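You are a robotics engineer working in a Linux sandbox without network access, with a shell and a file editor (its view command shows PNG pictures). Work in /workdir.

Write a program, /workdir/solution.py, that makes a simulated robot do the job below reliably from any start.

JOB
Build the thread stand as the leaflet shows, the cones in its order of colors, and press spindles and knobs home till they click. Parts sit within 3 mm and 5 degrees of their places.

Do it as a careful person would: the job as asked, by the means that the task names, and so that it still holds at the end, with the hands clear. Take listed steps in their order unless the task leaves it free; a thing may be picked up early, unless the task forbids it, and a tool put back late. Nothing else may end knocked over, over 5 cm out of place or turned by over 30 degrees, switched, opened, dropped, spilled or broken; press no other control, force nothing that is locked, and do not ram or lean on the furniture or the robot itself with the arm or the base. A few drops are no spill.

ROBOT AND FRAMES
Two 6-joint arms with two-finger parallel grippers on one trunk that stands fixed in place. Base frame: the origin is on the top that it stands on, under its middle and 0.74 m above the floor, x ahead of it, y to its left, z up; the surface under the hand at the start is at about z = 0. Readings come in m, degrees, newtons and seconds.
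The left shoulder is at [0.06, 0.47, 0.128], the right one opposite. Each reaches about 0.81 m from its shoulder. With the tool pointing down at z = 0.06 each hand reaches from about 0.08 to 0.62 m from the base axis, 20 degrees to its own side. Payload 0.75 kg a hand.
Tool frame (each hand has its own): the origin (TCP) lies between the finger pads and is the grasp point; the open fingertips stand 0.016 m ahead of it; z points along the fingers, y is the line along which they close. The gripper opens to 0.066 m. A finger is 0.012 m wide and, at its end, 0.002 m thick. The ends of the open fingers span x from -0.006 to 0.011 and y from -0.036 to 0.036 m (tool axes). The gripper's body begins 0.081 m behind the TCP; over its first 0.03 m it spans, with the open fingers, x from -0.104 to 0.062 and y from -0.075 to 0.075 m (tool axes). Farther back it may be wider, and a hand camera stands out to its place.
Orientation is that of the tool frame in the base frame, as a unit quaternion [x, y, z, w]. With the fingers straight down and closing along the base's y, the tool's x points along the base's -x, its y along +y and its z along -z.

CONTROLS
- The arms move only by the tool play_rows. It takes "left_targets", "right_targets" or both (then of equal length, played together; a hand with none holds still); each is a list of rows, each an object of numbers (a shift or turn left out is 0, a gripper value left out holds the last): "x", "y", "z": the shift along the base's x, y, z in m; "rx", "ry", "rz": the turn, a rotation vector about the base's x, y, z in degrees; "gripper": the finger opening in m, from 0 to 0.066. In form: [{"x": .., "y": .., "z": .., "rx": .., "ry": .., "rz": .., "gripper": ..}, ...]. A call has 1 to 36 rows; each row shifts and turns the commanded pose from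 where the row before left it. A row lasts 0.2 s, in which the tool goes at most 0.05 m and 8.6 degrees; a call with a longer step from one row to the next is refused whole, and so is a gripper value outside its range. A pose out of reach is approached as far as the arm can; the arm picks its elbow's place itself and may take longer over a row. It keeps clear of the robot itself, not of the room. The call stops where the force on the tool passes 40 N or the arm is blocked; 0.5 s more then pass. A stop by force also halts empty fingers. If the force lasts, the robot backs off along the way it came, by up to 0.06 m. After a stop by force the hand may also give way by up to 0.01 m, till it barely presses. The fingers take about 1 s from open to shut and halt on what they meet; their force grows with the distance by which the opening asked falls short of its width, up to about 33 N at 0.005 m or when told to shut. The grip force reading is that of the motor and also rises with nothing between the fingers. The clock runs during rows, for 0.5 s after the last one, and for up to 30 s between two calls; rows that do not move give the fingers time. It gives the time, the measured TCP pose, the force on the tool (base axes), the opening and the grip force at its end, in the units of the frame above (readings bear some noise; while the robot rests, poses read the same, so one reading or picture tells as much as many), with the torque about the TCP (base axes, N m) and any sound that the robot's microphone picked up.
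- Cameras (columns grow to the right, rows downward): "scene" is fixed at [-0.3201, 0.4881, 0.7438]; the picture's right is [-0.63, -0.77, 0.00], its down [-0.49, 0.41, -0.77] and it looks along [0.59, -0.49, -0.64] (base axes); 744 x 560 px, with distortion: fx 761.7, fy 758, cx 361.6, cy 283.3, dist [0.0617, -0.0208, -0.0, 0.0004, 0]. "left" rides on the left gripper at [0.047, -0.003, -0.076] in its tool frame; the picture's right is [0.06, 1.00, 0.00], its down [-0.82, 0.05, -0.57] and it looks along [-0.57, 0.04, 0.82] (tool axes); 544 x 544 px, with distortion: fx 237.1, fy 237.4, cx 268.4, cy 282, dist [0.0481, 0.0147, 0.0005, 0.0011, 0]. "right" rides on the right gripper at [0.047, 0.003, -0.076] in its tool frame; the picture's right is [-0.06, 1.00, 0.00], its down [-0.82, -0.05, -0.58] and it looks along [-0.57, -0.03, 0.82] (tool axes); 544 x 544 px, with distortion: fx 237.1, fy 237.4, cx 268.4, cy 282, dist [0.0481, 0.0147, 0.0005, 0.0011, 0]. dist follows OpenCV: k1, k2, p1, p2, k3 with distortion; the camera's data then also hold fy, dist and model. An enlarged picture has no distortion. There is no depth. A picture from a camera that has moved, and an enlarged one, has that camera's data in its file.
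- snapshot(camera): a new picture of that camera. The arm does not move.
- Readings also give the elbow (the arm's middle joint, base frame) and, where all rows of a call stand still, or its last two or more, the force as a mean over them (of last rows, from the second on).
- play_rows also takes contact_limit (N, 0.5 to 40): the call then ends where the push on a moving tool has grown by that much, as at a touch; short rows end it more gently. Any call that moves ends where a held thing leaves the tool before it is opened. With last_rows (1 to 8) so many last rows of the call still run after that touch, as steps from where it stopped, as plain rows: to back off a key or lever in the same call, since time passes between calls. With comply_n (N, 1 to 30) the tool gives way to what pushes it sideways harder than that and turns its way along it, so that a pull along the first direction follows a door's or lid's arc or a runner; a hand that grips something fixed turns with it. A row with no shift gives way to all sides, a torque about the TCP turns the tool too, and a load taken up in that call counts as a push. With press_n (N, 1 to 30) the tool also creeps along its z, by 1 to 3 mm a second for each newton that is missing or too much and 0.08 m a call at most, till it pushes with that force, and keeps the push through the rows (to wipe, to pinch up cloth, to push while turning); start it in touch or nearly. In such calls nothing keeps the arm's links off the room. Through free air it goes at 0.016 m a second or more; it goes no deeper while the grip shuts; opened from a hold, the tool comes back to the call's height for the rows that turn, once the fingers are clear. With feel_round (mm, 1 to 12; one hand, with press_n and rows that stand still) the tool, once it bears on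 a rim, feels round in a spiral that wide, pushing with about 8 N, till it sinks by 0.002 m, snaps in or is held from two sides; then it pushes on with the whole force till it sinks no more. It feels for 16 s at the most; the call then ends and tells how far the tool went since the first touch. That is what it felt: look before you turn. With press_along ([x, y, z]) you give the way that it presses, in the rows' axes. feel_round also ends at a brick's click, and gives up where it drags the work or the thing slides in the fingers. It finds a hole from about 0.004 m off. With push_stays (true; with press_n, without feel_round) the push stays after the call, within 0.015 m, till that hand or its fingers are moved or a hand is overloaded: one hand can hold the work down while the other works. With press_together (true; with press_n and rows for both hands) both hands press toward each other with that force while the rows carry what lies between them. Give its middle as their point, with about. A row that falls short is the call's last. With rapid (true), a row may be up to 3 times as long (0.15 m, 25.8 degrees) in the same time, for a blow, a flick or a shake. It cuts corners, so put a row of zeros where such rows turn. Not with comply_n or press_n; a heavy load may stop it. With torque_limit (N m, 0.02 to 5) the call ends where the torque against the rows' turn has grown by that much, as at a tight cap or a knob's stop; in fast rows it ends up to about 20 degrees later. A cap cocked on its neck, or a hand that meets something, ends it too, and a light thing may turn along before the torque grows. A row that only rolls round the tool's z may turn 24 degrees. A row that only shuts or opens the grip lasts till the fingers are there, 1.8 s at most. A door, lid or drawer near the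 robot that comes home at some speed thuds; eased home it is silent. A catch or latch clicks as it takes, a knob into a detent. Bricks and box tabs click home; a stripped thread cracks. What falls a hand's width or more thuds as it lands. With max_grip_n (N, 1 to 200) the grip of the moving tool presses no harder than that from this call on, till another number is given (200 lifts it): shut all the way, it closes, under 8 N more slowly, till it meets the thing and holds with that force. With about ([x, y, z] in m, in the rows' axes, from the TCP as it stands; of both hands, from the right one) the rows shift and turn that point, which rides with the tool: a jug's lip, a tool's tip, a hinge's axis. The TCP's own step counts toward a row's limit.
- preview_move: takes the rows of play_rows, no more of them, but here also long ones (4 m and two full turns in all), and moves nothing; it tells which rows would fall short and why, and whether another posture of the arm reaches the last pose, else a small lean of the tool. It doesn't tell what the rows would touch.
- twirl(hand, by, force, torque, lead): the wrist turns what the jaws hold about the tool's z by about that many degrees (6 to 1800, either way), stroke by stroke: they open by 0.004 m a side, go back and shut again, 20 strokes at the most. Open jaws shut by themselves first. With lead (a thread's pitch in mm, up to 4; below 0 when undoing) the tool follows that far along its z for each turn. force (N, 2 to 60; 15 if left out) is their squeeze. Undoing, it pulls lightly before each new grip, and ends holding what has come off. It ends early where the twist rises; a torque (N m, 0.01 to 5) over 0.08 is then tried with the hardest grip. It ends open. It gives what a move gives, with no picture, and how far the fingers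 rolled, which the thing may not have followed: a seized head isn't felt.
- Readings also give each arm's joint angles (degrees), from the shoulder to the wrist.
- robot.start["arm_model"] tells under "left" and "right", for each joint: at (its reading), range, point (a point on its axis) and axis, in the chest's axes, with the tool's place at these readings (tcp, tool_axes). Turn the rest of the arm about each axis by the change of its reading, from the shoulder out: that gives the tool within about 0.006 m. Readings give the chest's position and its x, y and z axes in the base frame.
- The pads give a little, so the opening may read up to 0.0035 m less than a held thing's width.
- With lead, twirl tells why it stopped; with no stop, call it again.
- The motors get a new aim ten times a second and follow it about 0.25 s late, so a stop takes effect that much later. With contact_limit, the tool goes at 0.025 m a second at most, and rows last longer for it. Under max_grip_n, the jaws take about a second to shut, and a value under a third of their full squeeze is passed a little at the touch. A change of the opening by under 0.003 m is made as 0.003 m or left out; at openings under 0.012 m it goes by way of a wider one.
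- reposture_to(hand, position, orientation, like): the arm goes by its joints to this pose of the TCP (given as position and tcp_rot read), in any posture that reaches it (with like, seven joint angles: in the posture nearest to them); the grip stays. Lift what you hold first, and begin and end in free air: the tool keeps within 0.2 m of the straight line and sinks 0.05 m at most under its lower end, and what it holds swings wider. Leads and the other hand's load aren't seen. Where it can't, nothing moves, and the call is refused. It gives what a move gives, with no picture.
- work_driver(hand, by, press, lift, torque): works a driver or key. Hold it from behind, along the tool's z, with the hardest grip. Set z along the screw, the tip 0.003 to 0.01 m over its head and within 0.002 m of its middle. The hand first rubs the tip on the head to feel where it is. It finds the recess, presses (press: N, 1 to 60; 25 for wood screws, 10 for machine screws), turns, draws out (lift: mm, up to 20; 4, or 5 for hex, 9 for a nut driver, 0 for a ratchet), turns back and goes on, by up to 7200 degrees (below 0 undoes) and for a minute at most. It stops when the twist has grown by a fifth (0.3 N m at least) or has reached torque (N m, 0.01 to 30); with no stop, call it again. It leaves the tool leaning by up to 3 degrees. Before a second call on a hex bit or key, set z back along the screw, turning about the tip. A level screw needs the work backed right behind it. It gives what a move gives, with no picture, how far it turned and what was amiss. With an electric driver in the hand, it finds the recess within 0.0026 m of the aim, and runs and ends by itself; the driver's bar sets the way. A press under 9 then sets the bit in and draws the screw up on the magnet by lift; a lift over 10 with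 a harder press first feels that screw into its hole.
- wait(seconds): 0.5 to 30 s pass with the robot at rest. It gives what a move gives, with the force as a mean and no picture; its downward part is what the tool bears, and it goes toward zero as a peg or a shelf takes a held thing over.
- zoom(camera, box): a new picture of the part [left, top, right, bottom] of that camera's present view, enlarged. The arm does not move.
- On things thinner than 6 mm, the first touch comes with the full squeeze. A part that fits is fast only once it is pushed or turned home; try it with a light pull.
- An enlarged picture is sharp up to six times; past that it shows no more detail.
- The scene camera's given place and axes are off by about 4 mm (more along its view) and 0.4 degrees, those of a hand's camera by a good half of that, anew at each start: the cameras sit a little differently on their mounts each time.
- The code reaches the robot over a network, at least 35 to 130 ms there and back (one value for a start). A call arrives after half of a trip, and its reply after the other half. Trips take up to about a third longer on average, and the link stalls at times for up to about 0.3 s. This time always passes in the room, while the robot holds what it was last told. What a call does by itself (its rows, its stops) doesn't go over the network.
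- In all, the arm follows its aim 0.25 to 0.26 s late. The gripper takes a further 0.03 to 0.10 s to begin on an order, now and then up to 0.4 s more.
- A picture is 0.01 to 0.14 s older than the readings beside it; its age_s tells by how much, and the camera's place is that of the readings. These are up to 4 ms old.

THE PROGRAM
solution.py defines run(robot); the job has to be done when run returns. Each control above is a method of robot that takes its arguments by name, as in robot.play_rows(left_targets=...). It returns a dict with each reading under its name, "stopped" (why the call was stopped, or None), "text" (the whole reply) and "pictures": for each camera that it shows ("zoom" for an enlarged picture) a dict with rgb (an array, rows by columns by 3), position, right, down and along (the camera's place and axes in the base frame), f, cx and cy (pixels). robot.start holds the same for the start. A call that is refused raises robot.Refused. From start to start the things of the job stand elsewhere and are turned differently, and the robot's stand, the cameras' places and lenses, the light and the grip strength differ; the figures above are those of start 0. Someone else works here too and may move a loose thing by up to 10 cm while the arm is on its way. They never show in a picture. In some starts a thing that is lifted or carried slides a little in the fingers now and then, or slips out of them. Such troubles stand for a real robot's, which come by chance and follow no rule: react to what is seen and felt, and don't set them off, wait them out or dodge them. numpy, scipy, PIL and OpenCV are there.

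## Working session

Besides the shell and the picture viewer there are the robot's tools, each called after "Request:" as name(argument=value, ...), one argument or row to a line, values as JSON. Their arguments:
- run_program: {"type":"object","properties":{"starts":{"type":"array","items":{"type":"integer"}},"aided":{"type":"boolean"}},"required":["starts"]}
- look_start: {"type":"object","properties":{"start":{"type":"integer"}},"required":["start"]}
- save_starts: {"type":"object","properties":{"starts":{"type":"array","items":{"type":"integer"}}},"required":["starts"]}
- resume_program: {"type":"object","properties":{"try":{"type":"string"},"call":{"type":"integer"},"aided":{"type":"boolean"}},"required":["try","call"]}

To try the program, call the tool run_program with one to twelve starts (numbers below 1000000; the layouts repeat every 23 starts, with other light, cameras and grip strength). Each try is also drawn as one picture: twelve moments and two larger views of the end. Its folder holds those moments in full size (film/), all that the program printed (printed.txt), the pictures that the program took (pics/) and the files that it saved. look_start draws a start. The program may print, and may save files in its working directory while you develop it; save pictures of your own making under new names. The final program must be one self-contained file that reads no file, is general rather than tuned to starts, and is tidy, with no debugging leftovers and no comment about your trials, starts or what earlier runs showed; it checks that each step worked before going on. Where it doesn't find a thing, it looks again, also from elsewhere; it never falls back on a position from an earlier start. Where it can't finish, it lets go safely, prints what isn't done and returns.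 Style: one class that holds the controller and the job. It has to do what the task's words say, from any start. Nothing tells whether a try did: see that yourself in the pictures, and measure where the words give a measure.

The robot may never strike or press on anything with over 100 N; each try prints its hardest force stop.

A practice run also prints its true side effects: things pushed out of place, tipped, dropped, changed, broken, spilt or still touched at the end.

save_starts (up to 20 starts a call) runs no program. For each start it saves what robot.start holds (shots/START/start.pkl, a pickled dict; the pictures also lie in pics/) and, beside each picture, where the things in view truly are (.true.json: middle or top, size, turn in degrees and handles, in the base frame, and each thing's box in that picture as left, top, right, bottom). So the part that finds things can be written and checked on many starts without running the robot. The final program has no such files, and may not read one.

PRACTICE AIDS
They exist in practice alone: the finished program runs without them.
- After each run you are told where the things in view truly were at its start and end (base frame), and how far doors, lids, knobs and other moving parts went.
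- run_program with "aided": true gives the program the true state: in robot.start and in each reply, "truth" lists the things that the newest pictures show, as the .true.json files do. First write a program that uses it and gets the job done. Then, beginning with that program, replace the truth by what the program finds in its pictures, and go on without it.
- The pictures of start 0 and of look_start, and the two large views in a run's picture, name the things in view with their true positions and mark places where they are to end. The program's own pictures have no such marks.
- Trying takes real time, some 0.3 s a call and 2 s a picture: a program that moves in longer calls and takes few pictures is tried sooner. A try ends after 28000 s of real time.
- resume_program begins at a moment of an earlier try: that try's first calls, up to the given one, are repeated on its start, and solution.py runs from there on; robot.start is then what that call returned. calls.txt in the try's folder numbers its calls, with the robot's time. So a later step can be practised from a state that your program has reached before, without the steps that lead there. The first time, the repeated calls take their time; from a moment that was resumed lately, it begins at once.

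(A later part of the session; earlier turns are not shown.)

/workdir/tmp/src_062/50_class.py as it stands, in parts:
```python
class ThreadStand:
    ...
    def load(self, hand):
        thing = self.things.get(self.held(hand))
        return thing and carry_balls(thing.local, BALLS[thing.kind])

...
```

Request:
run_program(
  starts=[121,122,123,124,125,126,127,128,129,130,131,132],
)

```text
start 121: the program ran to its end; ended at 1262 s after 784 calls; force stops 0; side effects: none; picture: runs/062_start121/film.png
truly, at the start (base frame, m): thread stand base middle [0.249, 0.077, 0.011], turned 101.0 degrees; felt pad middle [0.501, -0.204, 0.005], turned -115.0 degrees; embroidery cone middle [0.271, -0.345, 0.035], turned 35.0 degrees; felt pad middle [0.36, -0.181, 0.005], turned -172.0 degrees; embroidery cone middle [0.365, 0.324, 0.035], turned 143.0 degrees; felt pad middle [0.102, -0.211, 0.005], turned 19.0 degrees; embroidery cone middle [0.18, -0.229, 0.035], turned 100.0 degrees; felt pad middle [0.167, -0.352, 0.005], turned -96.0 degrees; embroidery cone middle [0.36, 0.184, 0.035], turned 2.0 degrees; thread guide bar middle [0.415, 0.05, 0.017], turned -90.0 degrees; guide post middle [0.113, 0.306, 0.091], turned -89.0 degrees; guide post middle [0.115, 0.216, 0.091], turned -89.0 degrees; spindle middle [0.069, 0.305, 0.053], turned -89.0 degrees; spindle middle [0.07, 0.26, 0.053], turned -89.0 degrees; spindle middle [0.071, 0.215, 0.053], turned -89.0 degrees; spindle middle [0.114, 0.261, 0.053], turned -89.0 degrees
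truly, at the end (base frame, m): thread stand base middle [0.249, 0.077, 0.011], turned 101.0 degrees; felt pad middle [0.249, 0.045, 0.026], turned -87.0 degrees; embroidery cone middle [0.26, -0.015, 0.066], turned 64.0 degrees; felt pad middle [0.225, 0.167, 0.026], turned -166.0 degrees; embroidery cone middle [0.249, 0.045, 0.066], turned 104.0 degrees; felt pad middle [0.237, 0.106, 0.026], turned 33.0 degrees; embroidery cone middle [0.236, 0.107, 0.066], turned 164.0 degrees; felt pad middle [0.26, -0.015, 0.026], turned -55.0 degrees; embroidery cone middle [0.225, 0.168, 0.066], turned -5.0 degrees; thread guide bar middle [0.242, 0.076, 0.161], turned -79.0 degrees; guide post middle [0.215, 0.221, 0.092], turned -71.0 degrees; guide post middle [0.271, -0.069, 0.092], turned -94.0 degrees; spindle middle [0.26, -0.015, 0.054], turned -147.0 degrees; spindle middle [0.237, 0.106, 0.054], turned 25.0 degrees; spindle middle [0.249, 0.046, 0.054], turned -10.0 degrees; spindle middle [0.225, 0.167, 0.054], turned -92.0 degrees
The thread stand is built.

start 122: the program ran to its end; ended at 1023 s after 680 calls; force stops 0; side effects: none; picture: runs/062_start122/film.png
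truly, at the start (base frame, m): thread stand base middle [0.291, 0.007, 0.011], turned -90.0 degrees; felt pad middle [0.362, -0.373, 0.005], turned -107.0 degrees; embroidery cone middle [0.36, 0.234, 0.035], turned 42.0 degrees; felt pad middle [0.237, -0.401, 0.005], turned 87.0 degrees; embroidery cone middle [0.125, -0.076, 0.035], turned -173.0 degrees; felt pad middle [0.154, -0.151, 0.005], turned -91.0 degrees; embroidery cone middle [0.521, -0.311, 0.035], turned 13.0 degrees; felt pad middle [0.302, -0.268, 0.005], turned 96.0 degrees; embroidery cone middle [0.449, -0.211, 0.035], turned 179.0 degrees; thread guide bar middle [0.465, 0.082, 0.017], turned -94.0 degrees; guide post middle [0.193, 0.276, 0.091], turned -123.0 degrees; guide post middle [0.144, 0.2, 0.091], turned -123.0 degrees; spindle middle [0.156, 0.3, 0.053], turned -123.0 degrees; spindle middle [0.131, 0.262, 0.053], turned -123.0 degrees; spindle middle [0.107, 0.224, 0.053], turned -123.0 degrees; spindle middle [0.168, 0.238, 0.053], turned -123.0 degrees
truly, at the end (base frame, m): thread stand base middle [0.291, 0.007, 0.011], turned -90.0 degrees; felt pad middle [0.297, -0.024, 0.026], turned -5.0 degrees; embroidery cone middle [0.297, 0.101, 0.066], turned 13.0 degrees; felt pad middle [0.298, -0.086, 0.026], turned 126.0 degrees; embroidery cone middle [0.297, 0.039, 0.066], turned -154.0 degrees; felt pad middle [0.296, 0.1, 0.026], turned -46.0 degrees; embroidery cone middle [0.298, -0.023, 0.066], turned 57.0 degrees; felt pad middle [0.297, 0.038, 0.026], turned -19.0 degrees; embroidery cone middle [0.298, -0.086, 0.066], turned -150.0 degrees; thread guide bar middle [0.297, 0.007, 0.161], turned -90.0 degrees; guide post middle [0.296, 0.155, 0.092], turned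 -116.0 degrees; guide post middle [0.298, -0.141, 0.092], turned -142.0 degrees; spindle middle [0.297, -0.086, 0.054], turned -121.0 degrees; spindle middle [0.297, 0.038, 0.054], turned -147.0 degrees; spindle middle [0.297, -0.024, 0.054], turned -158.0 degrees; spindle middle [0.297, 0.1, 0.054], turned -87.0 degrees
The thread stand is built.

start 123: the program ran to its end; ended at 1092 s after 674 calls; force stops 0; side effects: none; picture: runs/062_start123/film.png
truly, at the start (base frame, m): thread stand base middle [0.252, 0.025, 0.011], turned -87.0 degrees; felt pad middle [0.344, -0.27, 0.005], turned -165.0 degrees; embroidery cone middle [0.106, 0.072, 0.035], turned 88.0 degrees; felt pad middle [0.504, -0.338, 0.005], turned 83.0 degrees; embroidery cone middle [0.343, 0.155, 0.035], turned -79.0 degrees; felt pad middle [0.372, 0.027, 0.005], turned -57.0 degrees; embroidery cone middle [0.459, -0.246, 0.035], turned 74.0 degrees; felt pad middle [0.431, -0.419, 0.005], turned 171.0 degrees; embroidery cone middle [0.44, 0.243, 0.035], turned -170.0 degrees; thread guide bar middle [0.47, -0.021, 0.017], turned -88.0 degrees; guide post middle [0.267, 0.39, 0.091], turned -78.0 degrees; guide post middle [0.286, 0.301, 0.091], turned -78.0 degrees; spindle middle [0.224, 0.38, 0.053], turned -78.0 degrees; spindle middle [0.233, 0.336, 0.053], turned -78.0 degrees; spindle middle [0.243, 0.292, 0.053], turned -78.0 degrees; spindle middle [0.276, 0.345, 0.053], turned -78.0 degrees
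truly, at the end (base frame, m): thread stand base middle [0.252, 0.025, 0.011], turned -87.0 degrees; felt pad middle [0.256, 0.056, 0.026], turned 93.0 degrees; embroidery cone middle [0.252, 0.117, 0.066], turned 132.0 degrees; felt pad middle [0.259, -0.006, 0.026], turned -173.0 degrees; embroidery cone middle [0.257, 0.056, 0.066], turned -97.0 degrees; felt pad middle [0.253, 0.118, 0.026], turned -62.0 degrees; embroidery cone middle [0.259, -0.005, 0.066], turned 118.0 degrees; felt pad middle [0.263, -0.067, 0.026], turned -129.0 degrees; embroidery cone middle [0.263, -0.068, 0.066], turned 150.0 degrees; thread guide bar middle [0.258, 0.025, 0.161], turned -87.0 degrees; guide post middle [0.25, 0.172, 0.092], turned -106.0 degrees; guide post middle [0.265, -0.123, 0.092], turned -116.0 degrees; spindle middle [0.262, -0.068, 0.054], turned -121.0 degrees; spindle middle [0.256, 0.056, 0.054], turned -153.0 degrees; spindle middle [0.259, -0.006, 0.054], turned 164.0 degrees; spindle middle [0.253, 0.118, 0.054], turned -96.0 degrees
The thread stand is built.

start 124: the program ran to its end; ended at 1226 s after 756 calls; force stops 0; side effects: none; picture: runs/062_start124/film.png
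truly, at the start (base frame, m): thread stand base middle [0.2, 0.039, 0.011], turned -83.0 degrees; felt pad middle [0.293, -0.358, 0.005], turned 125.0 degrees; embroidery cone middle [0.445, -0.245, 0.035], turned 67.0 degrees; felt pad middle [0.21, -0.324, 0.005], turned 123.0 degrees; embroidery cone middle [0.302, 0.104, 0.035], turned -87.0 degrees; felt pad middle [0.337, -0.189, 0.005], turned -112.0 degrees; embroidery cone middle [0.095, -0.213, 0.035], turned -19.0 degrees; felt pad middle [0.068, -0.316, 0.005], turned 53.0 degrees; embroidery cone middle [0.196, -0.202, 0.035], turned -120.0 degrees; thread guide bar middle [0.387, 0.087, 0.017], turned -81.0 degrees; guide post middle [0.222, 0.367, 0.091], turned -104.0 degrees; guide post middle [0.201, 0.279, 0.091], turned -104.0 degrees; spindle middle [0.18, 0.377, 0.053], turned -104.0 degrees; spindle middle [0.169, 0.334, 0.053], turned -104.0 degrees; spindle middle [0.158, 0.29, 0.053], turned -104.0 degrees; spindle middle [0.212, 0.323, 0.053], turned -104.0 degrees
truly, at the end (base frame, m): thread stand base middle [0.2, 0.039, 0.011], turned -83.0 degrees; felt pad middle [0.195, 0.132, 0.026], turned 116.0 degrees; embroidery cone middle [0.194, 0.132, 0.066], turned 154.0 degrees; felt pad middle [0.21, 0.008, 0.026], turned 167.0 degrees; embroidery cone middle [0.203, 0.071, 0.066], turned -98.0 degrees; felt pad middle [0.202, 0.071, 0.026], turned 148.0 degrees; embroidery cone middle [0.21, 0.01, 0.066], turned -30.0 degrees; felt pad middle [0.217, -0.052, 0.026], turned 39.0 degrees; embroidery cone middle [0.218, -0.052, 0.066], turned -119.0 degrees; thread guide bar middle [0.206, 0.04, 0.161], turned -83.0 degrees; guide post middle [0.188, 0.187, 0.092], turned -139.0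 degrees; guide post middle [0.224, -0.107, 0.092], turned -115.0 degrees; spindle middle [0.202, 0.071, 0.054], turned -163.0 degrees; spindle middle [0.21, 0.009, 0.054], turned -73.0 degrees; spindle middle [0.217, -0.052, 0.054], turned -162.0 degrees; spindle middle [0.195, 0.132, 0.054], turned -48.0 degrees
The thread stand is built.

start 125: the program ran to its end; ended at 1136 s after 728 calls; force stops 0; side effects: none; picture: runs/062_start125/film.png
truly, at the start (base frame, m): thread stand base middle [0.274, 0.0, 0.011], turned -90.0 degrees; felt pad middle [0.086, -0.077, 0.005], turned -178.0 degrees; embroidery cone middle [0.427, -0.223, 0.035], turned -54.0 degrees; felt pad middle [0.346, -0.23, 0.005], turned 27.0 degrees; embroidery cone middle [0.379, 0.067, 0.035], turned 156.0 degrees; felt pad middle [0.383, -0.138, 0.005], turned -80.0 degrees; embroidery cone middle [0.119, -0.001, 0.035], turned 53.0 degrees; felt pad middle [0.345, -0.326, 0.005], turned 108.0 degrees; embroidery cone middle [0.471, 0.257, 0.035], turned -22.0 degrees; thread guide bar middle [0.471, 0.005, 0.017], turned -93.0 degrees; guide post middle [0.201, 0.335, 0.091], turned -59.0 degrees; guide post middle [0.247, 0.258, 0.091], turned -59.0 degrees; spindle middle [0.163, 0.313, 0.053], turned -59.0 degrees; spindle middle [0.186, 0.274, 0.053], turned -59.0 degrees; spindle middle [0.209, 0.235, 0.053], turned -59.0 degrees; spindle middle [0.224, 0.297, 0.053], turned -59.0 degrees
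truly, at the end (base frame, m): thread stand base middle [0.274, 0.0, 0.011], turned -90.0 degrees; felt pad middle [0.281, 0.093, 0.026], turned -159.0 degrees; embroidery cone middle [0.28, 0.092, 0.066], turned 36.0 degrees; felt pad middle [0.28, -0.03, 0.026], turned 103.0 degrees; embroidery cone middle [0.28, 0.031, 0.066], turned 138.0 degrees; felt pad middle [0.28, -0.093, 0.026], turned -40.0 degrees; embroidery cone middle [0.281, -0.031, 0.066], turned 130.0 degrees; felt pad middle [0.28, 0.031, 0.026], turned 15.0 degrees; embroidery cone middle [0.28, -0.094, 0.066], turned -101.0 degrees; thread guide bar middle [0.28, 0.0, 0.161], turned -90.0 degrees; guide post middle [0.28, -0.148, 0.092], turned -27.0 degrees; guide post middle [0.28, 0.148, 0.092], turned -65.0 degrees; spindle middle [0.28, -0.093, 0.054], turned -120.0 degrees; spindle middle [0.28, 0.031, 0.054], turned 85.0 degrees; spindle middle [0.28, -0.031, 0.054], turned -155.0 degrees; spindle middle [0.28, 0.093, 0.054], turned -90.0 degrees
The thread stand is built.

start 126: the program ran to its end; ended at 1138 s after 715 calls; force stops 0; side effects: none; picture: runs/062_start126/film.png
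truly, at the start (base frame, m): thread stand base middle [0.245, -0.002, 0.011], turned -90.0 degrees; felt pad middle [0.145, -0.122, 0.005], turned -176.0 degrees; embroidery cone middle [0.357, 0.023, 0.035], turned -89.0 degrees; felt pad middle [0.513, -0.348, 0.005], turned 0.0 degrees; embroidery cone middle [0.395, 0.159, 0.035], turned 159.0 degrees; felt pad middle [0.353, -0.124, 0.005], turned 164.0 degrees; embroidery cone middle [0.357, -0.212, 0.035], turned 62.0 degrees; felt pad middle [0.322, -0.33, 0.005], turned 10.0 degrees; embroidery cone middle [0.447, 0.313, 0.035], turned 78.0 degrees; thread guide bar middle [0.484, -0.015, 0.017], turned -91.0 degrees; guide post middle [0.225, 0.391, 0.091], turned -69.0 degrees; guide post middle [0.257, 0.307, 0.091], turned -69.0 degrees; spindle middle [0.184, 0.376, 0.053], turned -69.0 degrees; spindle middle [0.2, 0.334, 0.053], turned -69.0 degrees; spindle middle [0.216, 0.291, 0.053], turned -69.0 degrees; spindle middle [0.241, 0.349, 0.053], turned -69.0 degrees
truly, at the end (base frame, m): thread stand base middle [0.245, -0.002, 0.011], turned -90.0 degrees; felt pad middle [0.252, 0.091, 0.026], turned 166.0 degrees; embroidery cone middle [0.252, 0.09, 0.066], turned -97.0 degrees; felt pad middle [0.251, 0.028, 0.026], turned -70.0 degrees; embroidery cone middle [0.252, 0.029, 0.066], turned 153.0 degrees; felt pad middle [0.251, -0.096, 0.026], turned -178.0 degrees; embroidery cone middle [0.251, -0.034, 0.066], turned 93.0 degrees; felt pad middle [0.251, -0.034, 0.026], turned 39.0 degrees; embroidery cone middle [0.251, -0.095, 0.066], turned -23.0 degrees; thread guide bar middle [0.251, -0.002, 0.161], turned -90.0 degrees; guide post middle [0.251, 0.146, 0.092], turned -98.0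 degrees; guide post middle [0.251, -0.15, 0.092], turned -160.0 degrees; spindle middle [0.251, -0.033, 0.054], turned -155.0 degrees; spindle middle [0.251, 0.029, 0.054], turned -12.0 degrees; spindle middle [0.251, -0.095, 0.054], turned 167.0 degrees; spindle middle [0.251, 0.091, 0.054], turned -37.0 degrees
The thread stand is built.

start 127: the program ran to its end; ended at 1139 s after 754 calls; force stops 0; side effects: none; picture: runs/062_start127/film.png
truly, at the start (base frame, m): thread stand base middle [0.265, -0.003, 0.011], turned -91.0 degrees; felt pad middle [0.375, -0.146, 0.005], turned 152.0 degrees; embroidery cone middle [0.391, -0.049, 0.035], turned -3.0 degrees; felt pad middle [0.443, -0.356, 0.005], turned -109.0 degrees; embroidery cone middle [0.02, 0.134, 0.035], turned 65.0 degrees; felt pad middle [0.324, -0.443, 0.005], turned -127.0 degrees; embroidery cone middle [0.287, -0.238, 0.035], turned -127.0 degrees; felt pad middle [0.242, -0.375, 0.005], turned -83.0 degrees; embroidery cone middle [0.38, 0.243, 0.035], turned -19.0 degrees; thread guide bar middle [0.465, 0.064, 0.017], turned -89.0 degrees; guide post middle [0.304, 0.326, 0.091], turned -92.0 degrees; guide post middle [0.301, 0.236, 0.091], turned -92.0 degrees; spindle middle [0.26, 0.327, 0.053], turned -92.0 degrees; spindle middle [0.259, 0.282, 0.053], turned -92.0 degrees; spindle middle [0.257, 0.237, 0.053], turned -92.0 degrees; spindle middle [0.303, 0.281, 0.053], turned -92.0 degrees
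truly, at the end (base frame, m): thread stand base middle [0.265, -0.003, 0.011], turned -91.0 degrees; felt pad middle [0.271, 0.027, 0.026], turned 49.0 degrees; embroidery cone middle [0.272, 0.089, 0.066], turned -9.0 degrees; felt pad middle [0.27, -0.035, 0.026], turned -67.0 degrees; embroidery cone middle [0.272, 0.027, 0.066], turned 107.0 degrees; felt pad middle [0.273, 0.089, 0.026], turned -84.0 degrees; embroidery cone middle [0.27, -0.034, 0.066], turned -100.0 degrees; felt pad middle [0.27, -0.096, 0.026], turned -40.0 degrees; embroidery cone middle [0.27, -0.095, 0.066], turned 25.0 degrees; thread guide bar middle [0.271, -0.003, 0.161], turned -91.0 degrees; guide post middle [0.269, -0.151, 0.092], turned -123.0 degrees; guide post middle [0.273, 0.145, 0.092], turned -99.0 degrees; spindle middle [0.27, -0.096, 0.054], turned -128.0 degrees; spindle middle [0.271, 0.028, 0.054], turned -160.0 degrees; spindle middle [0.271, -0.034, 0.054], turned -159.0 degrees; spindle middle [0.272, 0.09, 0.054], turned -87.0 degrees
The thread stand is built.

start 128: the program ran to its end; ended at 1182 s after 750 calls; force stops 0; side effects: none; picture: runs/062_start128/film.png
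truly, at the start (base frame, m): thread stand base middle [0.239, 0.01, 0.011], turned -71.0 degrees; felt pad middle [0.184, -0.307, 0.005], turned -99.0 degrees; embroidery cone middle [0.156, -0.213, 0.035], turned -40.0 degrees; felt pad middle [0.417, -0.378, 0.005], turned -169.0 degrees; embroidery cone middle [0.129, 0.246, 0.035], turned 100.0 degrees; felt pad middle [0.277, -0.369, 0.005], turned -13.0 degrees; embroidery cone middle [0.455, -0.206, 0.035], turned -40.0 degrees; felt pad middle [0.313, -0.231, 0.005], turned -161.0 degrees; embroidery cone middle [0.383, 0.179, 0.035], turned 167.0 degrees; thread guide bar middle [0.463, 0.031, 0.017], turned -95.0 degrees; guide post middle [0.292, 0.378, 0.091], turned -77.0 degrees; guide post middle [0.312, 0.29, 0.091], turned -77.0 degrees; spindle middle [0.249, 0.369, 0.053], turned -77.0 degrees; spindle middle [0.259, 0.325, 0.053], turned -77.0 degrees; spindle middle [0.269, 0.281, 0.053], turned -77.0 degrees; spindle middle [0.302, 0.334, 0.053], turned -77.0 degrees
truly, at the end (base frame, m): thread stand base middle [0.239, 0.01, 0.011], turned -71.0 degrees; felt pad middle [0.276, -0.076, 0.026], turned -76.0 degrees; embroidery cone middle [0.215, 0.101, 0.066], turned 33.0 degrees; felt pad middle [0.215, 0.101, 0.026], turned 93.0 degrees; embroidery cone middle [0.235, 0.042, 0.066], turned 114.0 degrees; felt pad middle [0.236, 0.042, 0.026], turned -72.0 degrees; embroidery cone middle [0.256, -0.017, 0.066], turned 34.0 degrees; felt pad middle [0.255, -0.017, 0.026], turned -132.0 degrees; embroidery cone middle [0.275, -0.075, 0.066], turned 145.0 degrees; thread guide bar middle [0.245, 0.012, 0.161], turned -71.0 degrees; guide post middle [0.197, 0.152, 0.092], turned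 -125.0 degrees; guide post middle [0.293, -0.127, 0.092], turned -106.0 degrees; spindle middle [0.275, -0.076, 0.054], turned -126.0 degrees; spindle middle [0.255, -0.017, 0.054], turned -162.0 degrees; spindle middle [0.235, 0.042, 0.054], turned -160.0 degrees; spindle middle [0.215, 0.1, 0.054], turned -95.0 degrees
The thread stand is built.

start 129: the program ran to its end; ended at 1176 s after 732 calls; force stops 0; side effects: none; picture: runs/062_start129/film.png
truly, at the start (base frame, m): thread stand base middle [0.233, 0.083, 0.011], turned -91.0 degrees; felt pad middle [0.231, -0.324, 0.005], turned -5.0 degrees; embroidery cone middle [0.106, -0.116, 0.035], turned 159.0 degrees; felt pad middle [0.28, -0.24, 0.005], turned -56.0 degrees; embroidery cone middle [0.376, 0.289, 0.035], turned -169.0 degrees; felt pad middle [0.318, -0.16, 0.005], turned 99.0 degrees; embroidery cone middle [0.442, -0.272, 0.035], turned -68.0 degrees; felt pad middle [0.017, -0.148, 0.005], turned -160.0 degrees; embroidery cone middle [0.351, 0.106, 0.035], turned -174.0 degrees; thread guide bar middle [0.437, 0.038, 0.017], turned -88.0 degrees; guide post middle [0.27, 0.43, 0.091], turned -93.0 degrees; guide post middle [0.265, 0.34, 0.091], turned -93.0 degrees; spindle middle [0.226, 0.433, 0.053], turned -93.0 degrees; spindle middle [0.224, 0.388, 0.053], turned -93.0 degrees; spindle middle [0.221, 0.343, 0.053], turned -93.0 degrees; spindle middle [0.268, 0.385, 0.053], turned -93.0 degrees
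truly, at the end (base frame, m): thread stand base middle [0.233, 0.083, 0.011], turned -91.0 degrees; felt pad middle [0.24, 0.113, 0.026], turned 80.0 degrees; embroidery cone middle [0.241, 0.176, 0.066], turned -173.0 degrees; felt pad middle [0.238, -0.01, 0.026], turned -40.0 degrees; embroidery cone middle [0.24, 0.114, 0.066], turned 148.0 degrees; felt pad middle [0.239, 0.051, 0.026], turned 17.0 degrees; embroidery cone middle [0.239, 0.052, 0.066], turned -16.0 degrees; felt pad middle [0.241, 0.175, 0.026], turned -125.0 degrees; embroidery cone middle [0.237, -0.01, 0.066], turned 167.0 degrees; thread guide bar middle [0.239, 0.082, 0.161], turned -91.0 degrees; guide post middle [0.236, -0.065, 0.092], turned -149.0 degrees; guide post middle [0.242, 0.231, 0.092], turned -113.0 degrees; spindle middle [0.237, -0.01, 0.054], turned -154.0 degrees; spindle middle [0.24, 0.114, 0.054], turned -149.0 degrees; spindle middle [0.239, 0.052, 0.054], turned -153.0 degrees; spindle middle [0.241, 0.176, 0.054], turned -84.0 degrees
The thread stand is built.

start 130: the program ran to its end; ended at 1218 s after 801 calls; force stops 0; side effects: none; picture: runs/062_start130/film.png
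truly, at the start (base frame, m): thread stand base middle [0.265, 0.002, 0.011], turned -89.0 degrees; felt pad middle [0.152, -0.109, 0.005], turned -59.0 degrees; embroidery cone middle [0.227, -0.298, 0.035], turned -3.0 degrees; felt pad middle [0.439, -0.246, 0.005], turned 112.0 degrees; embroidery cone middle [0.366, 0.18, 0.035], turned 130.0 degrees; felt pad middle [0.391, -0.167, 0.005], turned 111.0 degrees; embroidery cone middle [0.367, 0.059, 0.035], turned 154.0 degrees; felt pad middle [0.376, -0.339, 0.005], turned 23.0 degrees; embroidery cone middle [0.287, 0.333, 0.035], turned -82.0 degrees; thread guide bar middle [0.459, -0.038, 0.017], turned -87.0 degrees; guide post middle [0.182, 0.355, 0.091], turned -69.0 degrees; guide post middle [0.214, 0.271, 0.091], turned -69.0 degrees; spindle middle [0.141, 0.339, 0.053], turned -69.0 degrees; spindle middle [0.157, 0.297, 0.053], turned -69.0 degrees; spindle middle [0.173, 0.255, 0.053], turned -69.0 degrees; spindle middle [0.198, 0.313, 0.053], turned -69.0 degrees
truly, at the end (base frame, m): thread stand base middle [0.265, 0.002, 0.011], turned -89.0 degrees; felt pad middle [0.269, 0.095, 0.026], turned -56.0 degrees; embroidery cone middle [0.27, 0.095, 0.066], turned -18.0 degrees; felt pad middle [0.272, -0.029, 0.026], turned 132.0 degrees; embroidery cone middle [0.271, 0.032, 0.066], turned 101.0 degrees; felt pad middle [0.273, -0.091, 0.026], turned 131.0 degrees; embroidery cone middle [0.273, -0.029, 0.066], turned 125.0 degrees; felt pad middle [0.271, 0.032, 0.026], turned -67.0 degrees; embroidery cone middle [0.274, -0.091, 0.066], turned -62.0 degrees; thread guide bar middle [0.271, 0.002, 0.161], turned -89.0 degrees; guide post middle [0.268, 0.15, 0.092], turned -74.0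 degrees; guide post middle [0.274, -0.146, 0.092], turned -157.0 degrees; spindle middle [0.272, -0.029, 0.054], turned -144.0 degrees; spindle middle [0.27, 0.033, 0.054], turned -24.0 degrees; spindle middle [0.273, -0.091, 0.054], turned 163.0 degrees; spindle middle [0.269, 0.095, 0.054], turned -87.0 degrees
The thread stand is built.

start 131: the program ran to its end; ended at 1123 s after 697 calls; force stops 0; side effects: none; picture: runs/062_start131/film.png
truly, at the start (base frame, m): thread stand base middle [0.271, 0.08, 0.011], turned 91.0 degrees; felt pad middle [0.48, -0.179, 0.005], turned -32.0 degrees; embroidery cone middle [0.391, 0.043, 0.035], turned -100.0 degrees; felt pad middle [0.09, -0.265, 0.005], turned 85.0 degrees; embroidery cone middle [0.369, 0.183, 0.035], turned -121.0 degrees; felt pad middle [0.35, -0.293, 0.005], turned -153.0 degrees; embroidery cone middle [0.337, -0.129, 0.035], turned -1.0 degrees; felt pad middle [0.264, -0.158, 0.005], turned 22.0 degrees; embroidery cone middle [0.044, 0.196, 0.035], turned -24.0 degrees; thread guide bar middle [0.453, 0.03, 0.017], turned -90.0 degrees; guide post middle [0.323, 0.381, 0.091], turned -107.0 degrees; guide post middle [0.297, 0.295, 0.091], turned -107.0 degrees; spindle middle [0.281, 0.394, 0.053], turned -107.0 degrees; spindle middle [0.268, 0.351, 0.053], turned -107.0 degrees; spindle middle [0.255, 0.308, 0.053], turned -107.0 degrees; spindle middle [0.31, 0.338, 0.053], turned -107.0 degrees
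truly, at the end (base frame, m): thread stand base middle [0.271, 0.08, 0.011], turned 91.0 degrees; felt pad middle [0.267, -0.013, 0.026], turned -11.0 degrees; embroidery cone middle [0.268, -0.013, 0.066], turned -116.0 degrees; felt pad middle [0.265, 0.048, 0.026], turned -67.0 degrees; embroidery cone middle [0.265, 0.048, 0.066], turned -137.0 degrees; felt pad middle [0.262, 0.172, 0.026], turned -139.0 degrees; embroidery cone middle [0.264, 0.11, 0.066], turned -29.0 degrees; felt pad middle [0.265, 0.111, 0.026], turned 112.0 degrees; embroidery cone middle [0.263, 0.174, 0.066], turned 3.0 degrees; thread guide bar middle [0.265, 0.08, 0.161], turned -89.0 degrees; guide post middle [0.261, 0.228, 0.092], turned -136.0 degrees; guide post middle [0.268, -0.068, 0.092], turned -138.0 degrees; spindle middle [0.267, -0.013, 0.054], turned -142.0 degrees; spindle middle [0.264, 0.111, 0.054], turned -146.0 degrees; spindle middle [0.265, 0.049, 0.054], turned -165.0 degrees; spindle middle [0.263, 0.173, 0.054], turned -89.0 degrees
The thread stand is built.

start 132: the program ran to its end; ended at 1286 s after 763 calls; force stops 0; side effects: none; picture: runs/062_start132/film.png
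truly, at the start (base frame, m): thread stand base middle [0.275, 0.015, 0.011], turned 90.0 degrees; felt pad middle [0.392, -0.265, 0.005], turned -91.0 degrees; embroidery cone middle [0.417, 0.26, 0.035], turned -44.0 degrees; felt pad middle [0.155, -0.309, 0.005], turned 57.0 degrees; embroidery cone middle [0.306, 0.336, 0.035], turned -85.0 degrees; felt pad middle [0.296, -0.281, 0.005], turned 55.0 degrees; embroidery cone middle [0.37, -0.121, 0.035], turned 135.0 degrees; felt pad middle [0.31, -0.423, 0.005], turned -110.0 degrees; embroidery cone middle [0.404, 0.138, 0.035], turned 56.0 degrees; thread guide bar middle [0.465, 0.0, 0.017], turned -90.0 degrees; guide post middle [0.19, 0.354, 0.091], turned -95.0 degrees; guide post middle [0.183, 0.264, 0.091], turned -95.0 degrees; spindle middle [0.146, 0.357, 0.053], turned -95.0 degrees; spindle middle [0.143, 0.313, 0.053], turned -95.0 degrees; spindle middle [0.139, 0.268, 0.053], turned -95.0 degrees; spindle middle [0.186, 0.309, 0.053], turned -95.0 degrees
truly, at the end (base frame, m): thread stand base middle [0.275, 0.015, 0.011], turned 90.0 degrees; felt pad middle [0.269, -0.016, 0.026], turned -7.0 degrees; embroidery cone middle [0.268, -0.077, 0.066], turned -86.0 degrees; felt pad middle [0.268, -0.078, 0.026], turned 62.0 degrees; embroidery cone middle [0.269, -0.016, 0.066], turned -140.0 degrees; felt pad middle [0.268, 0.047, 0.026], turned -46.0 degrees; embroidery cone middle [0.269, 0.047, 0.066], turned 166.0 degrees; felt pad middle [0.269, 0.109, 0.026], turned 5.0 degrees; embroidery cone middle [0.269, 0.109, 0.066], turned 39.0 degrees; thread guide bar middle [0.269, 0.015, 0.161], turned -90.0 degrees; guide post middle [0.269, 0.163, 0.092], turned -102.0 degrees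; guide post middle [0.269, -0.133, 0.092], turned -101.0 degrees; spindle middle [0.269, 0.046, 0.054], turned -145.0 degrees; spindle middle [0.269, -0.016, 0.054], turned -154.0 degrees; spindle middle [0.269, -0.078, 0.054], turned 163.0 degrees; spindle middle [0.269, 0.108, 0.054], turned -90.0 degrees
The thread stand is built.
```

```bash
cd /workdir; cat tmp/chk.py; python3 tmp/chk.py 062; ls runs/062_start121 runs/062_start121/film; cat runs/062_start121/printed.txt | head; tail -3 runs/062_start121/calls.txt
```

```text
# chk.py RUNPREFIX : leaflet (rectified from a hand picture), number strip and the finished stand for each try
exec(open('/workdir/tmp/off.py').read())
rows=[]
runs=sorted(sum((glob.glob(f'/workdir/runs/{p}*') for p in sys.argv[1:]),[]),key=lambda r:(r.split('/')[-1][:3],int(r.split('start')[-1])))
def view_of(f):
    p=loadpic(f); v=new_view(p['rgb']); v.rgb=p['rgb']; v.f,v.centre,v.pose=p['f'],np.array([p['cx'],p['cy']]),ThreadStand.camera_frame(p); return v
def rect(v,T,x,y,s):
    X,Y=np.meshgrid(np.arange(x[0],x[1],s),np.arange(y[1],y[0],-s))
    return sample(v.colours,project(v,carry(T,np.stack([X,Y,0*X],-1))),cv2.INTER_CUBIC).clip(0,255).astype(np.uint8)
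for r in runs:
    files=sorted(glob.glob(r+'/pics/*_zoom.png'),key=lambda f:int(os.path.basename(f).split('_')[0]))
    leaf=base=None
    for n,f in enumerate(files[:45]+files[:45]):
        if n>=45 and leaf and base: break
        v=view_of(f)
        if v.rgb.shape[0]!=v.rgb.shape[1]: continue
        if base is None:
            b=spot_base(v)
            if b and v.f>330: base=(v,b.pose)
        if v.f<260:
            l=spot_leaflet(v)
            P=v.pose.copy()
            for w in ([] if l or n<45 else [(a,b,0) for a in (-.04,0,.04) for b in (-.04,0,.04)]):
                v.pose=frame(P[:3,3],turn(w)@P[:3,:3]); l=spot_leaflet(v)
                if l: break
            if l:
                sc=in_sight(v,carry(l.pose,[(x,y,0) for x in np.linspace(-.2,.1,7) for y in (0.02,.1,.18)])).mean()-np.linalg.norm(v.pose[:3,3]-carry(l.pose,(-0.05,.1,0)))
                if leaf is None or sc>leaf[0]: leaf=(sc,v,l)
    a=rect(leaf[1],leaf[2].pose,(-.21,.07),(0.0,.19),0.19/250)[:250]
    b=rect(base[0],base[1],(-.17,.17),(-.05,.04),0.34/368)[:,:368]
    end=cv2.imread(sorted(glob.glob(r+'/film/*.png'))[-1])[:,:,::-1]
    h,w=end.shape[:2]; c=cv2.resize(end[int(.25*h):int(.72*h),int(.33*w):int(.72*w)],(280,250),interpolation=cv2.INTER_CUBIC)
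    first=cv2.imread(sorted(glob.glob(r+'/film/*.png'))[0])[:,:,::-1]
    im=np.zeros((250+100,368+280,3),np.uint8); im[:250,:368]=a[:250,:368]; im[250:250+b.shape[0],:b.shape[1]]=b[:100]; im[:250,368:]=c
    flipped=base[1][1,0]>0
    cv2.putText(im,r.split('/')[-1]+(' "1" on right' if flipped else ' "1" on left'),(375,280),0,0.55,(255,255,255),1)
    cv2.putText(im,' '.join(leaf[2].order),(375,310),0,0.55,(255,255,255),1)
    rows.append(im)
show(rows,2)
runs/062_start121:
calls.txt
film
film.png
pics
printed.txt
solution.py

runs/062_start121/film:
00_0s.png
01_41s.png
02_90s.png
03_140s.png
04_222s.png
05_317s.png
06_396s.png
07_571s.png
08_782s.png
09_966s.png
10_1133s.png
11_1262s.png
The thread stand is built.
782 1255.0 s play_rows
783 1259.2 s play_rows
784 1261.6 s play_rows
```

View /workdir/tmp/m.png

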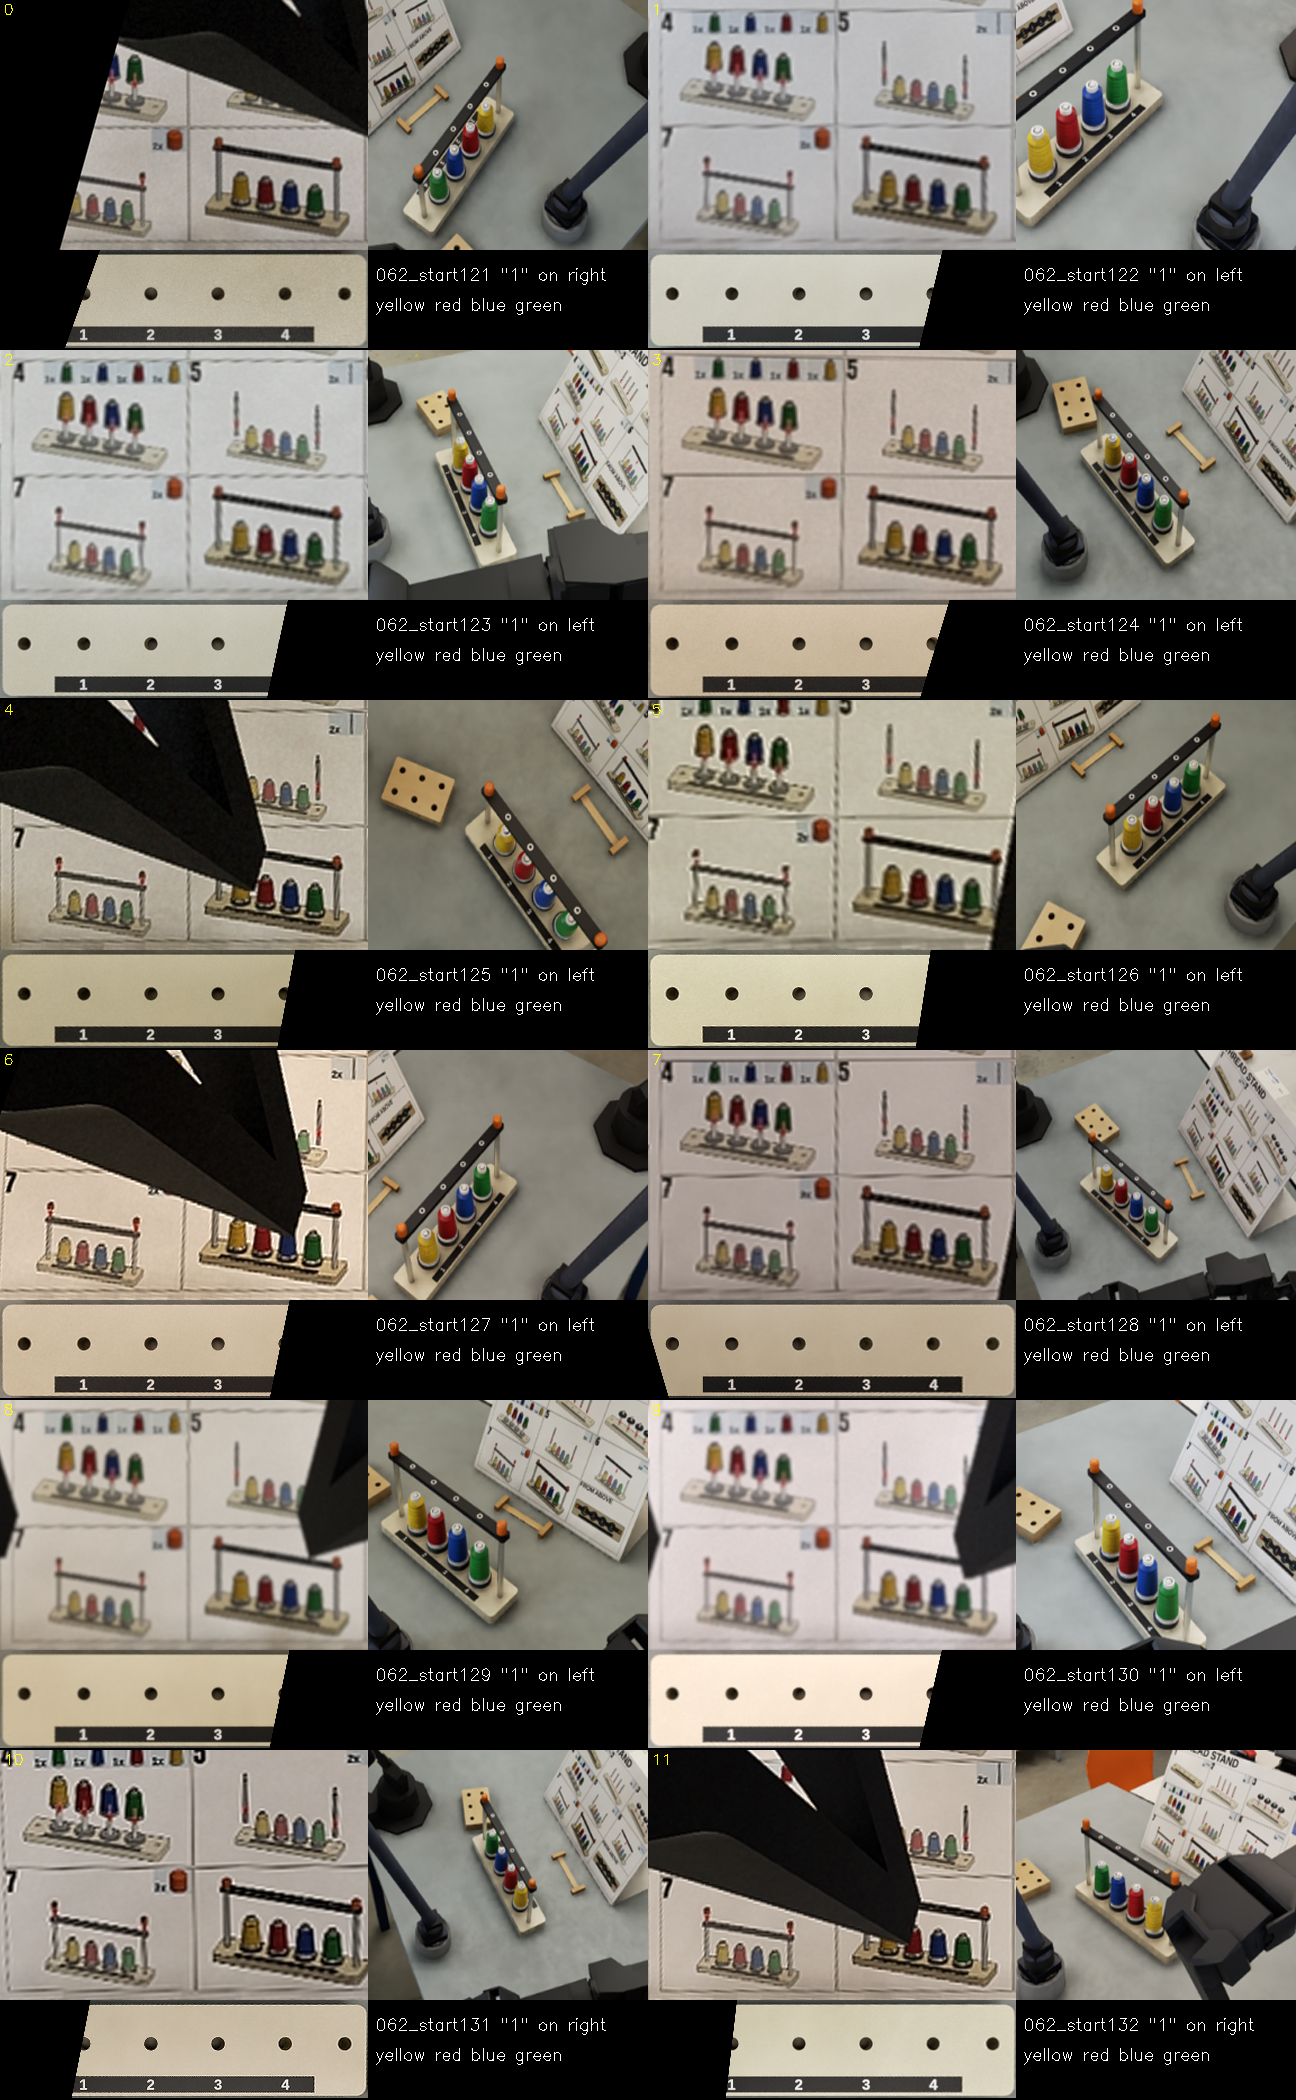

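```bash
cd /workdir && ls runs/062_start121/pics | head -8; cat runs/062_start121/pics/$(ls runs/062_start121/pics | grep zoom.json | head -1); echo; cat > tmp/searches.py <<'EOF'
import sys,glob,json,os
for r in sorted(glob.glob(f'/workdir/runs/{sys.argv[1]}_start*')):
    fs=sorted(glob.glob(r+'/pics/*_zoom.json'),key=lambda f:int(os.path.basename(f).split('_')[0]))
    J=[json.load(open(f)) for f in fs]
    hi=[(int(os.path.basename(f).split('_')[0]),round(j['position'][2],3)) for f,j in zip(fs,J) if j['f']<275 and j['position'][2]>0.315]
    print(os.path.basename(r),len(fs),[h for h in hi if h[0]>42])
EOF
python3 tmp/searches.py 062
```

```text
000_left.json
000_left.png
000_right.json
000_right.png
000_scene.json
000_scene.png
004_zoom.json
004_zoom.png
{"position": [0.1726, 0.097, 0.3661], "right": [-0.055, 0.9984, 0.0071], "down": [0.8179, 0.0409, 0.5739], "along": [0.5728, 0.0373, -0.8188], "f": 254.7, "cx": 269.7, "cy": 280.8, "age_s": 0.034}
062_start121 237 [(69, 0.355), (71, 0.353), (74, 0.356), (76, 0.346), (78, 0.344), (82, 0.352), (85, 0.351), (87, 0.355), (89, 0.346), (92, 0.342), (95, 0.336), (708, 0.337)]
062_start122 209 [(69, 0.354), (71, 0.353), (74, 0.354), (76, 0.346), (78, 0.342), (82, 0.359), (85, 0.356), (87, 0.36), (89, 0.349), (92, 0.345), (95, 0.332), (625, 0.334)]
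062_start123 216 [(70, 0.356), (72, 0.355), (75, 0.353), (77, 0.345), (79, 0.343), (83, 0.354), (86, 0.354), (88, 0.357), (90, 0.348), (93, 0.344), (96, 0.334), (589, 0.321)]
062_start124 235 [(69, 0.358), (71, 0.356), (74, 0.352), (76, 0.346), (78, 0.346), (82, 0.352), (85, 0.354), (87, 0.353), (89, 0.347), (92, 0.343), (95, 0.329), (98, 0.324), (676, 0.338)]
062_start125 221 [(69, 0.357), (71, 0.353), (74, 0.356), (76, 0.347), (78, 0.343), (82, 0.356), (85, 0.355), (87, 0.358), (89, 0.349), (92, 0.346), (95, 0.333), (98, 0.328)]
062_start126 214 [(70, 0.357), (72, 0.354), (74, 0.357), (77, 0.348), (79, 0.347), (83, 0.353), (85, 0.352), (88, 0.357), (90, 0.35), (93, 0.342), (96, 0.329), (658, 0.329)]
062_start127 230 [(69, 0.358), (71, 0.358), (74, 0.357), (76, 0.349), (78, 0.345), (82, 0.353), (85, 0.355), (87, 0.356), (89, 0.347), (92, 0.344), (95, 0.329), (330, 0.333), (703, 0.335)]
062_start128 220 [(69, 0.358), (71, 0.357), (74, 0.358), (76, 0.347), (78, 0.347), (82, 0.355), (85, 0.356), (87, 0.354), (89, 0.347), (92, 0.344), (95, 0.328), (645, 0.319)]
062_start129 230 [(69, 0.356), (71, 0.355), (74, 0.355), (76, 0.347), (78, 0.344), (82, 0.354), (85, 0.355), (87, 0.359), (89, 0.347), (92, 0.344), (95, 0.334), (651, 0.337)]
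062_start130 246 [(69, 0.36), (71, 0.358), (74, 0.359), (76, 0.349), (78, 0.348), (82, 0.355), (85, 0.357), (87, 0.36), (89, 0.352), (92, 0.349), (95, 0.329), (323, 0.338), (330, 0.327), (337, 0.335), (371, 0.338), (738, 0.33)]
062_start131 222 [(69, 0.363), (71, 0.36), (73, 0.359), (76, 0.35), (78, 0.347), (82, 0.349), (85, 0.353), (87, 0.353), (89, 0.346), (92, 0.342), (95, 0.328), (641, 0.326)]
062_start132 228 [(69, 0.353), (71, 0.35), (74, 0.351), (76, 0.344), (78, 0.339), (82, 0.354), (85, 0.353), (87, 0.356), (89, 0.347), (92, 0.343), (95, 0.329), (358, 0.332)]
```

```bash
cd /workdir && cat > tmp/seq.py <<'EOF'
# seq.py RUN:centre:before:after ... -> rows of pictures
import sys,glob,os,cv2,numpy as np
rows=[]
for a in sys.argv[1:]:
    r,c,b,n=a.split(':'); c,b,n=int(c),int(b),int(n)
    fs=sorted(glob.glob(f'/workdir/runs/{r}/pics/*_zoom.png'),key=lambda f:int(os.path.basename(f).split('_')[0]))
    num=[int(os.path.basename(f).split('_')[0]) for f in fs]; k=int(np.argmin(np.abs(np.array(num)-c)))
    ims=[]
    for j in range(k-b,k+n+1):
        im=cv2.resize(cv2.imread(fs[j]),(250,250),interpolation=cv2.INTER_AREA); cv2.putText(im,f'{r[-3:]} #{num[j]}',(3,16),0,0.55,(0,255,255),1); ims.append(im)
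    rows.append(np.hstack(ims))
w=max(r.shape[1] for r in rows)
cv2.imwrite('/workdir/tmp/m.png',np.vstack([np.pad(r,((0,0),(0,w-r.shape[1]),(0,0))) for r in rows]))
EOF
python3 tmp/seq.py 062_start127:330:4:1 062_start130:323:4:1 062_start130:371:4:1 062_start132:358:4:1
```

```text
(no output)
```

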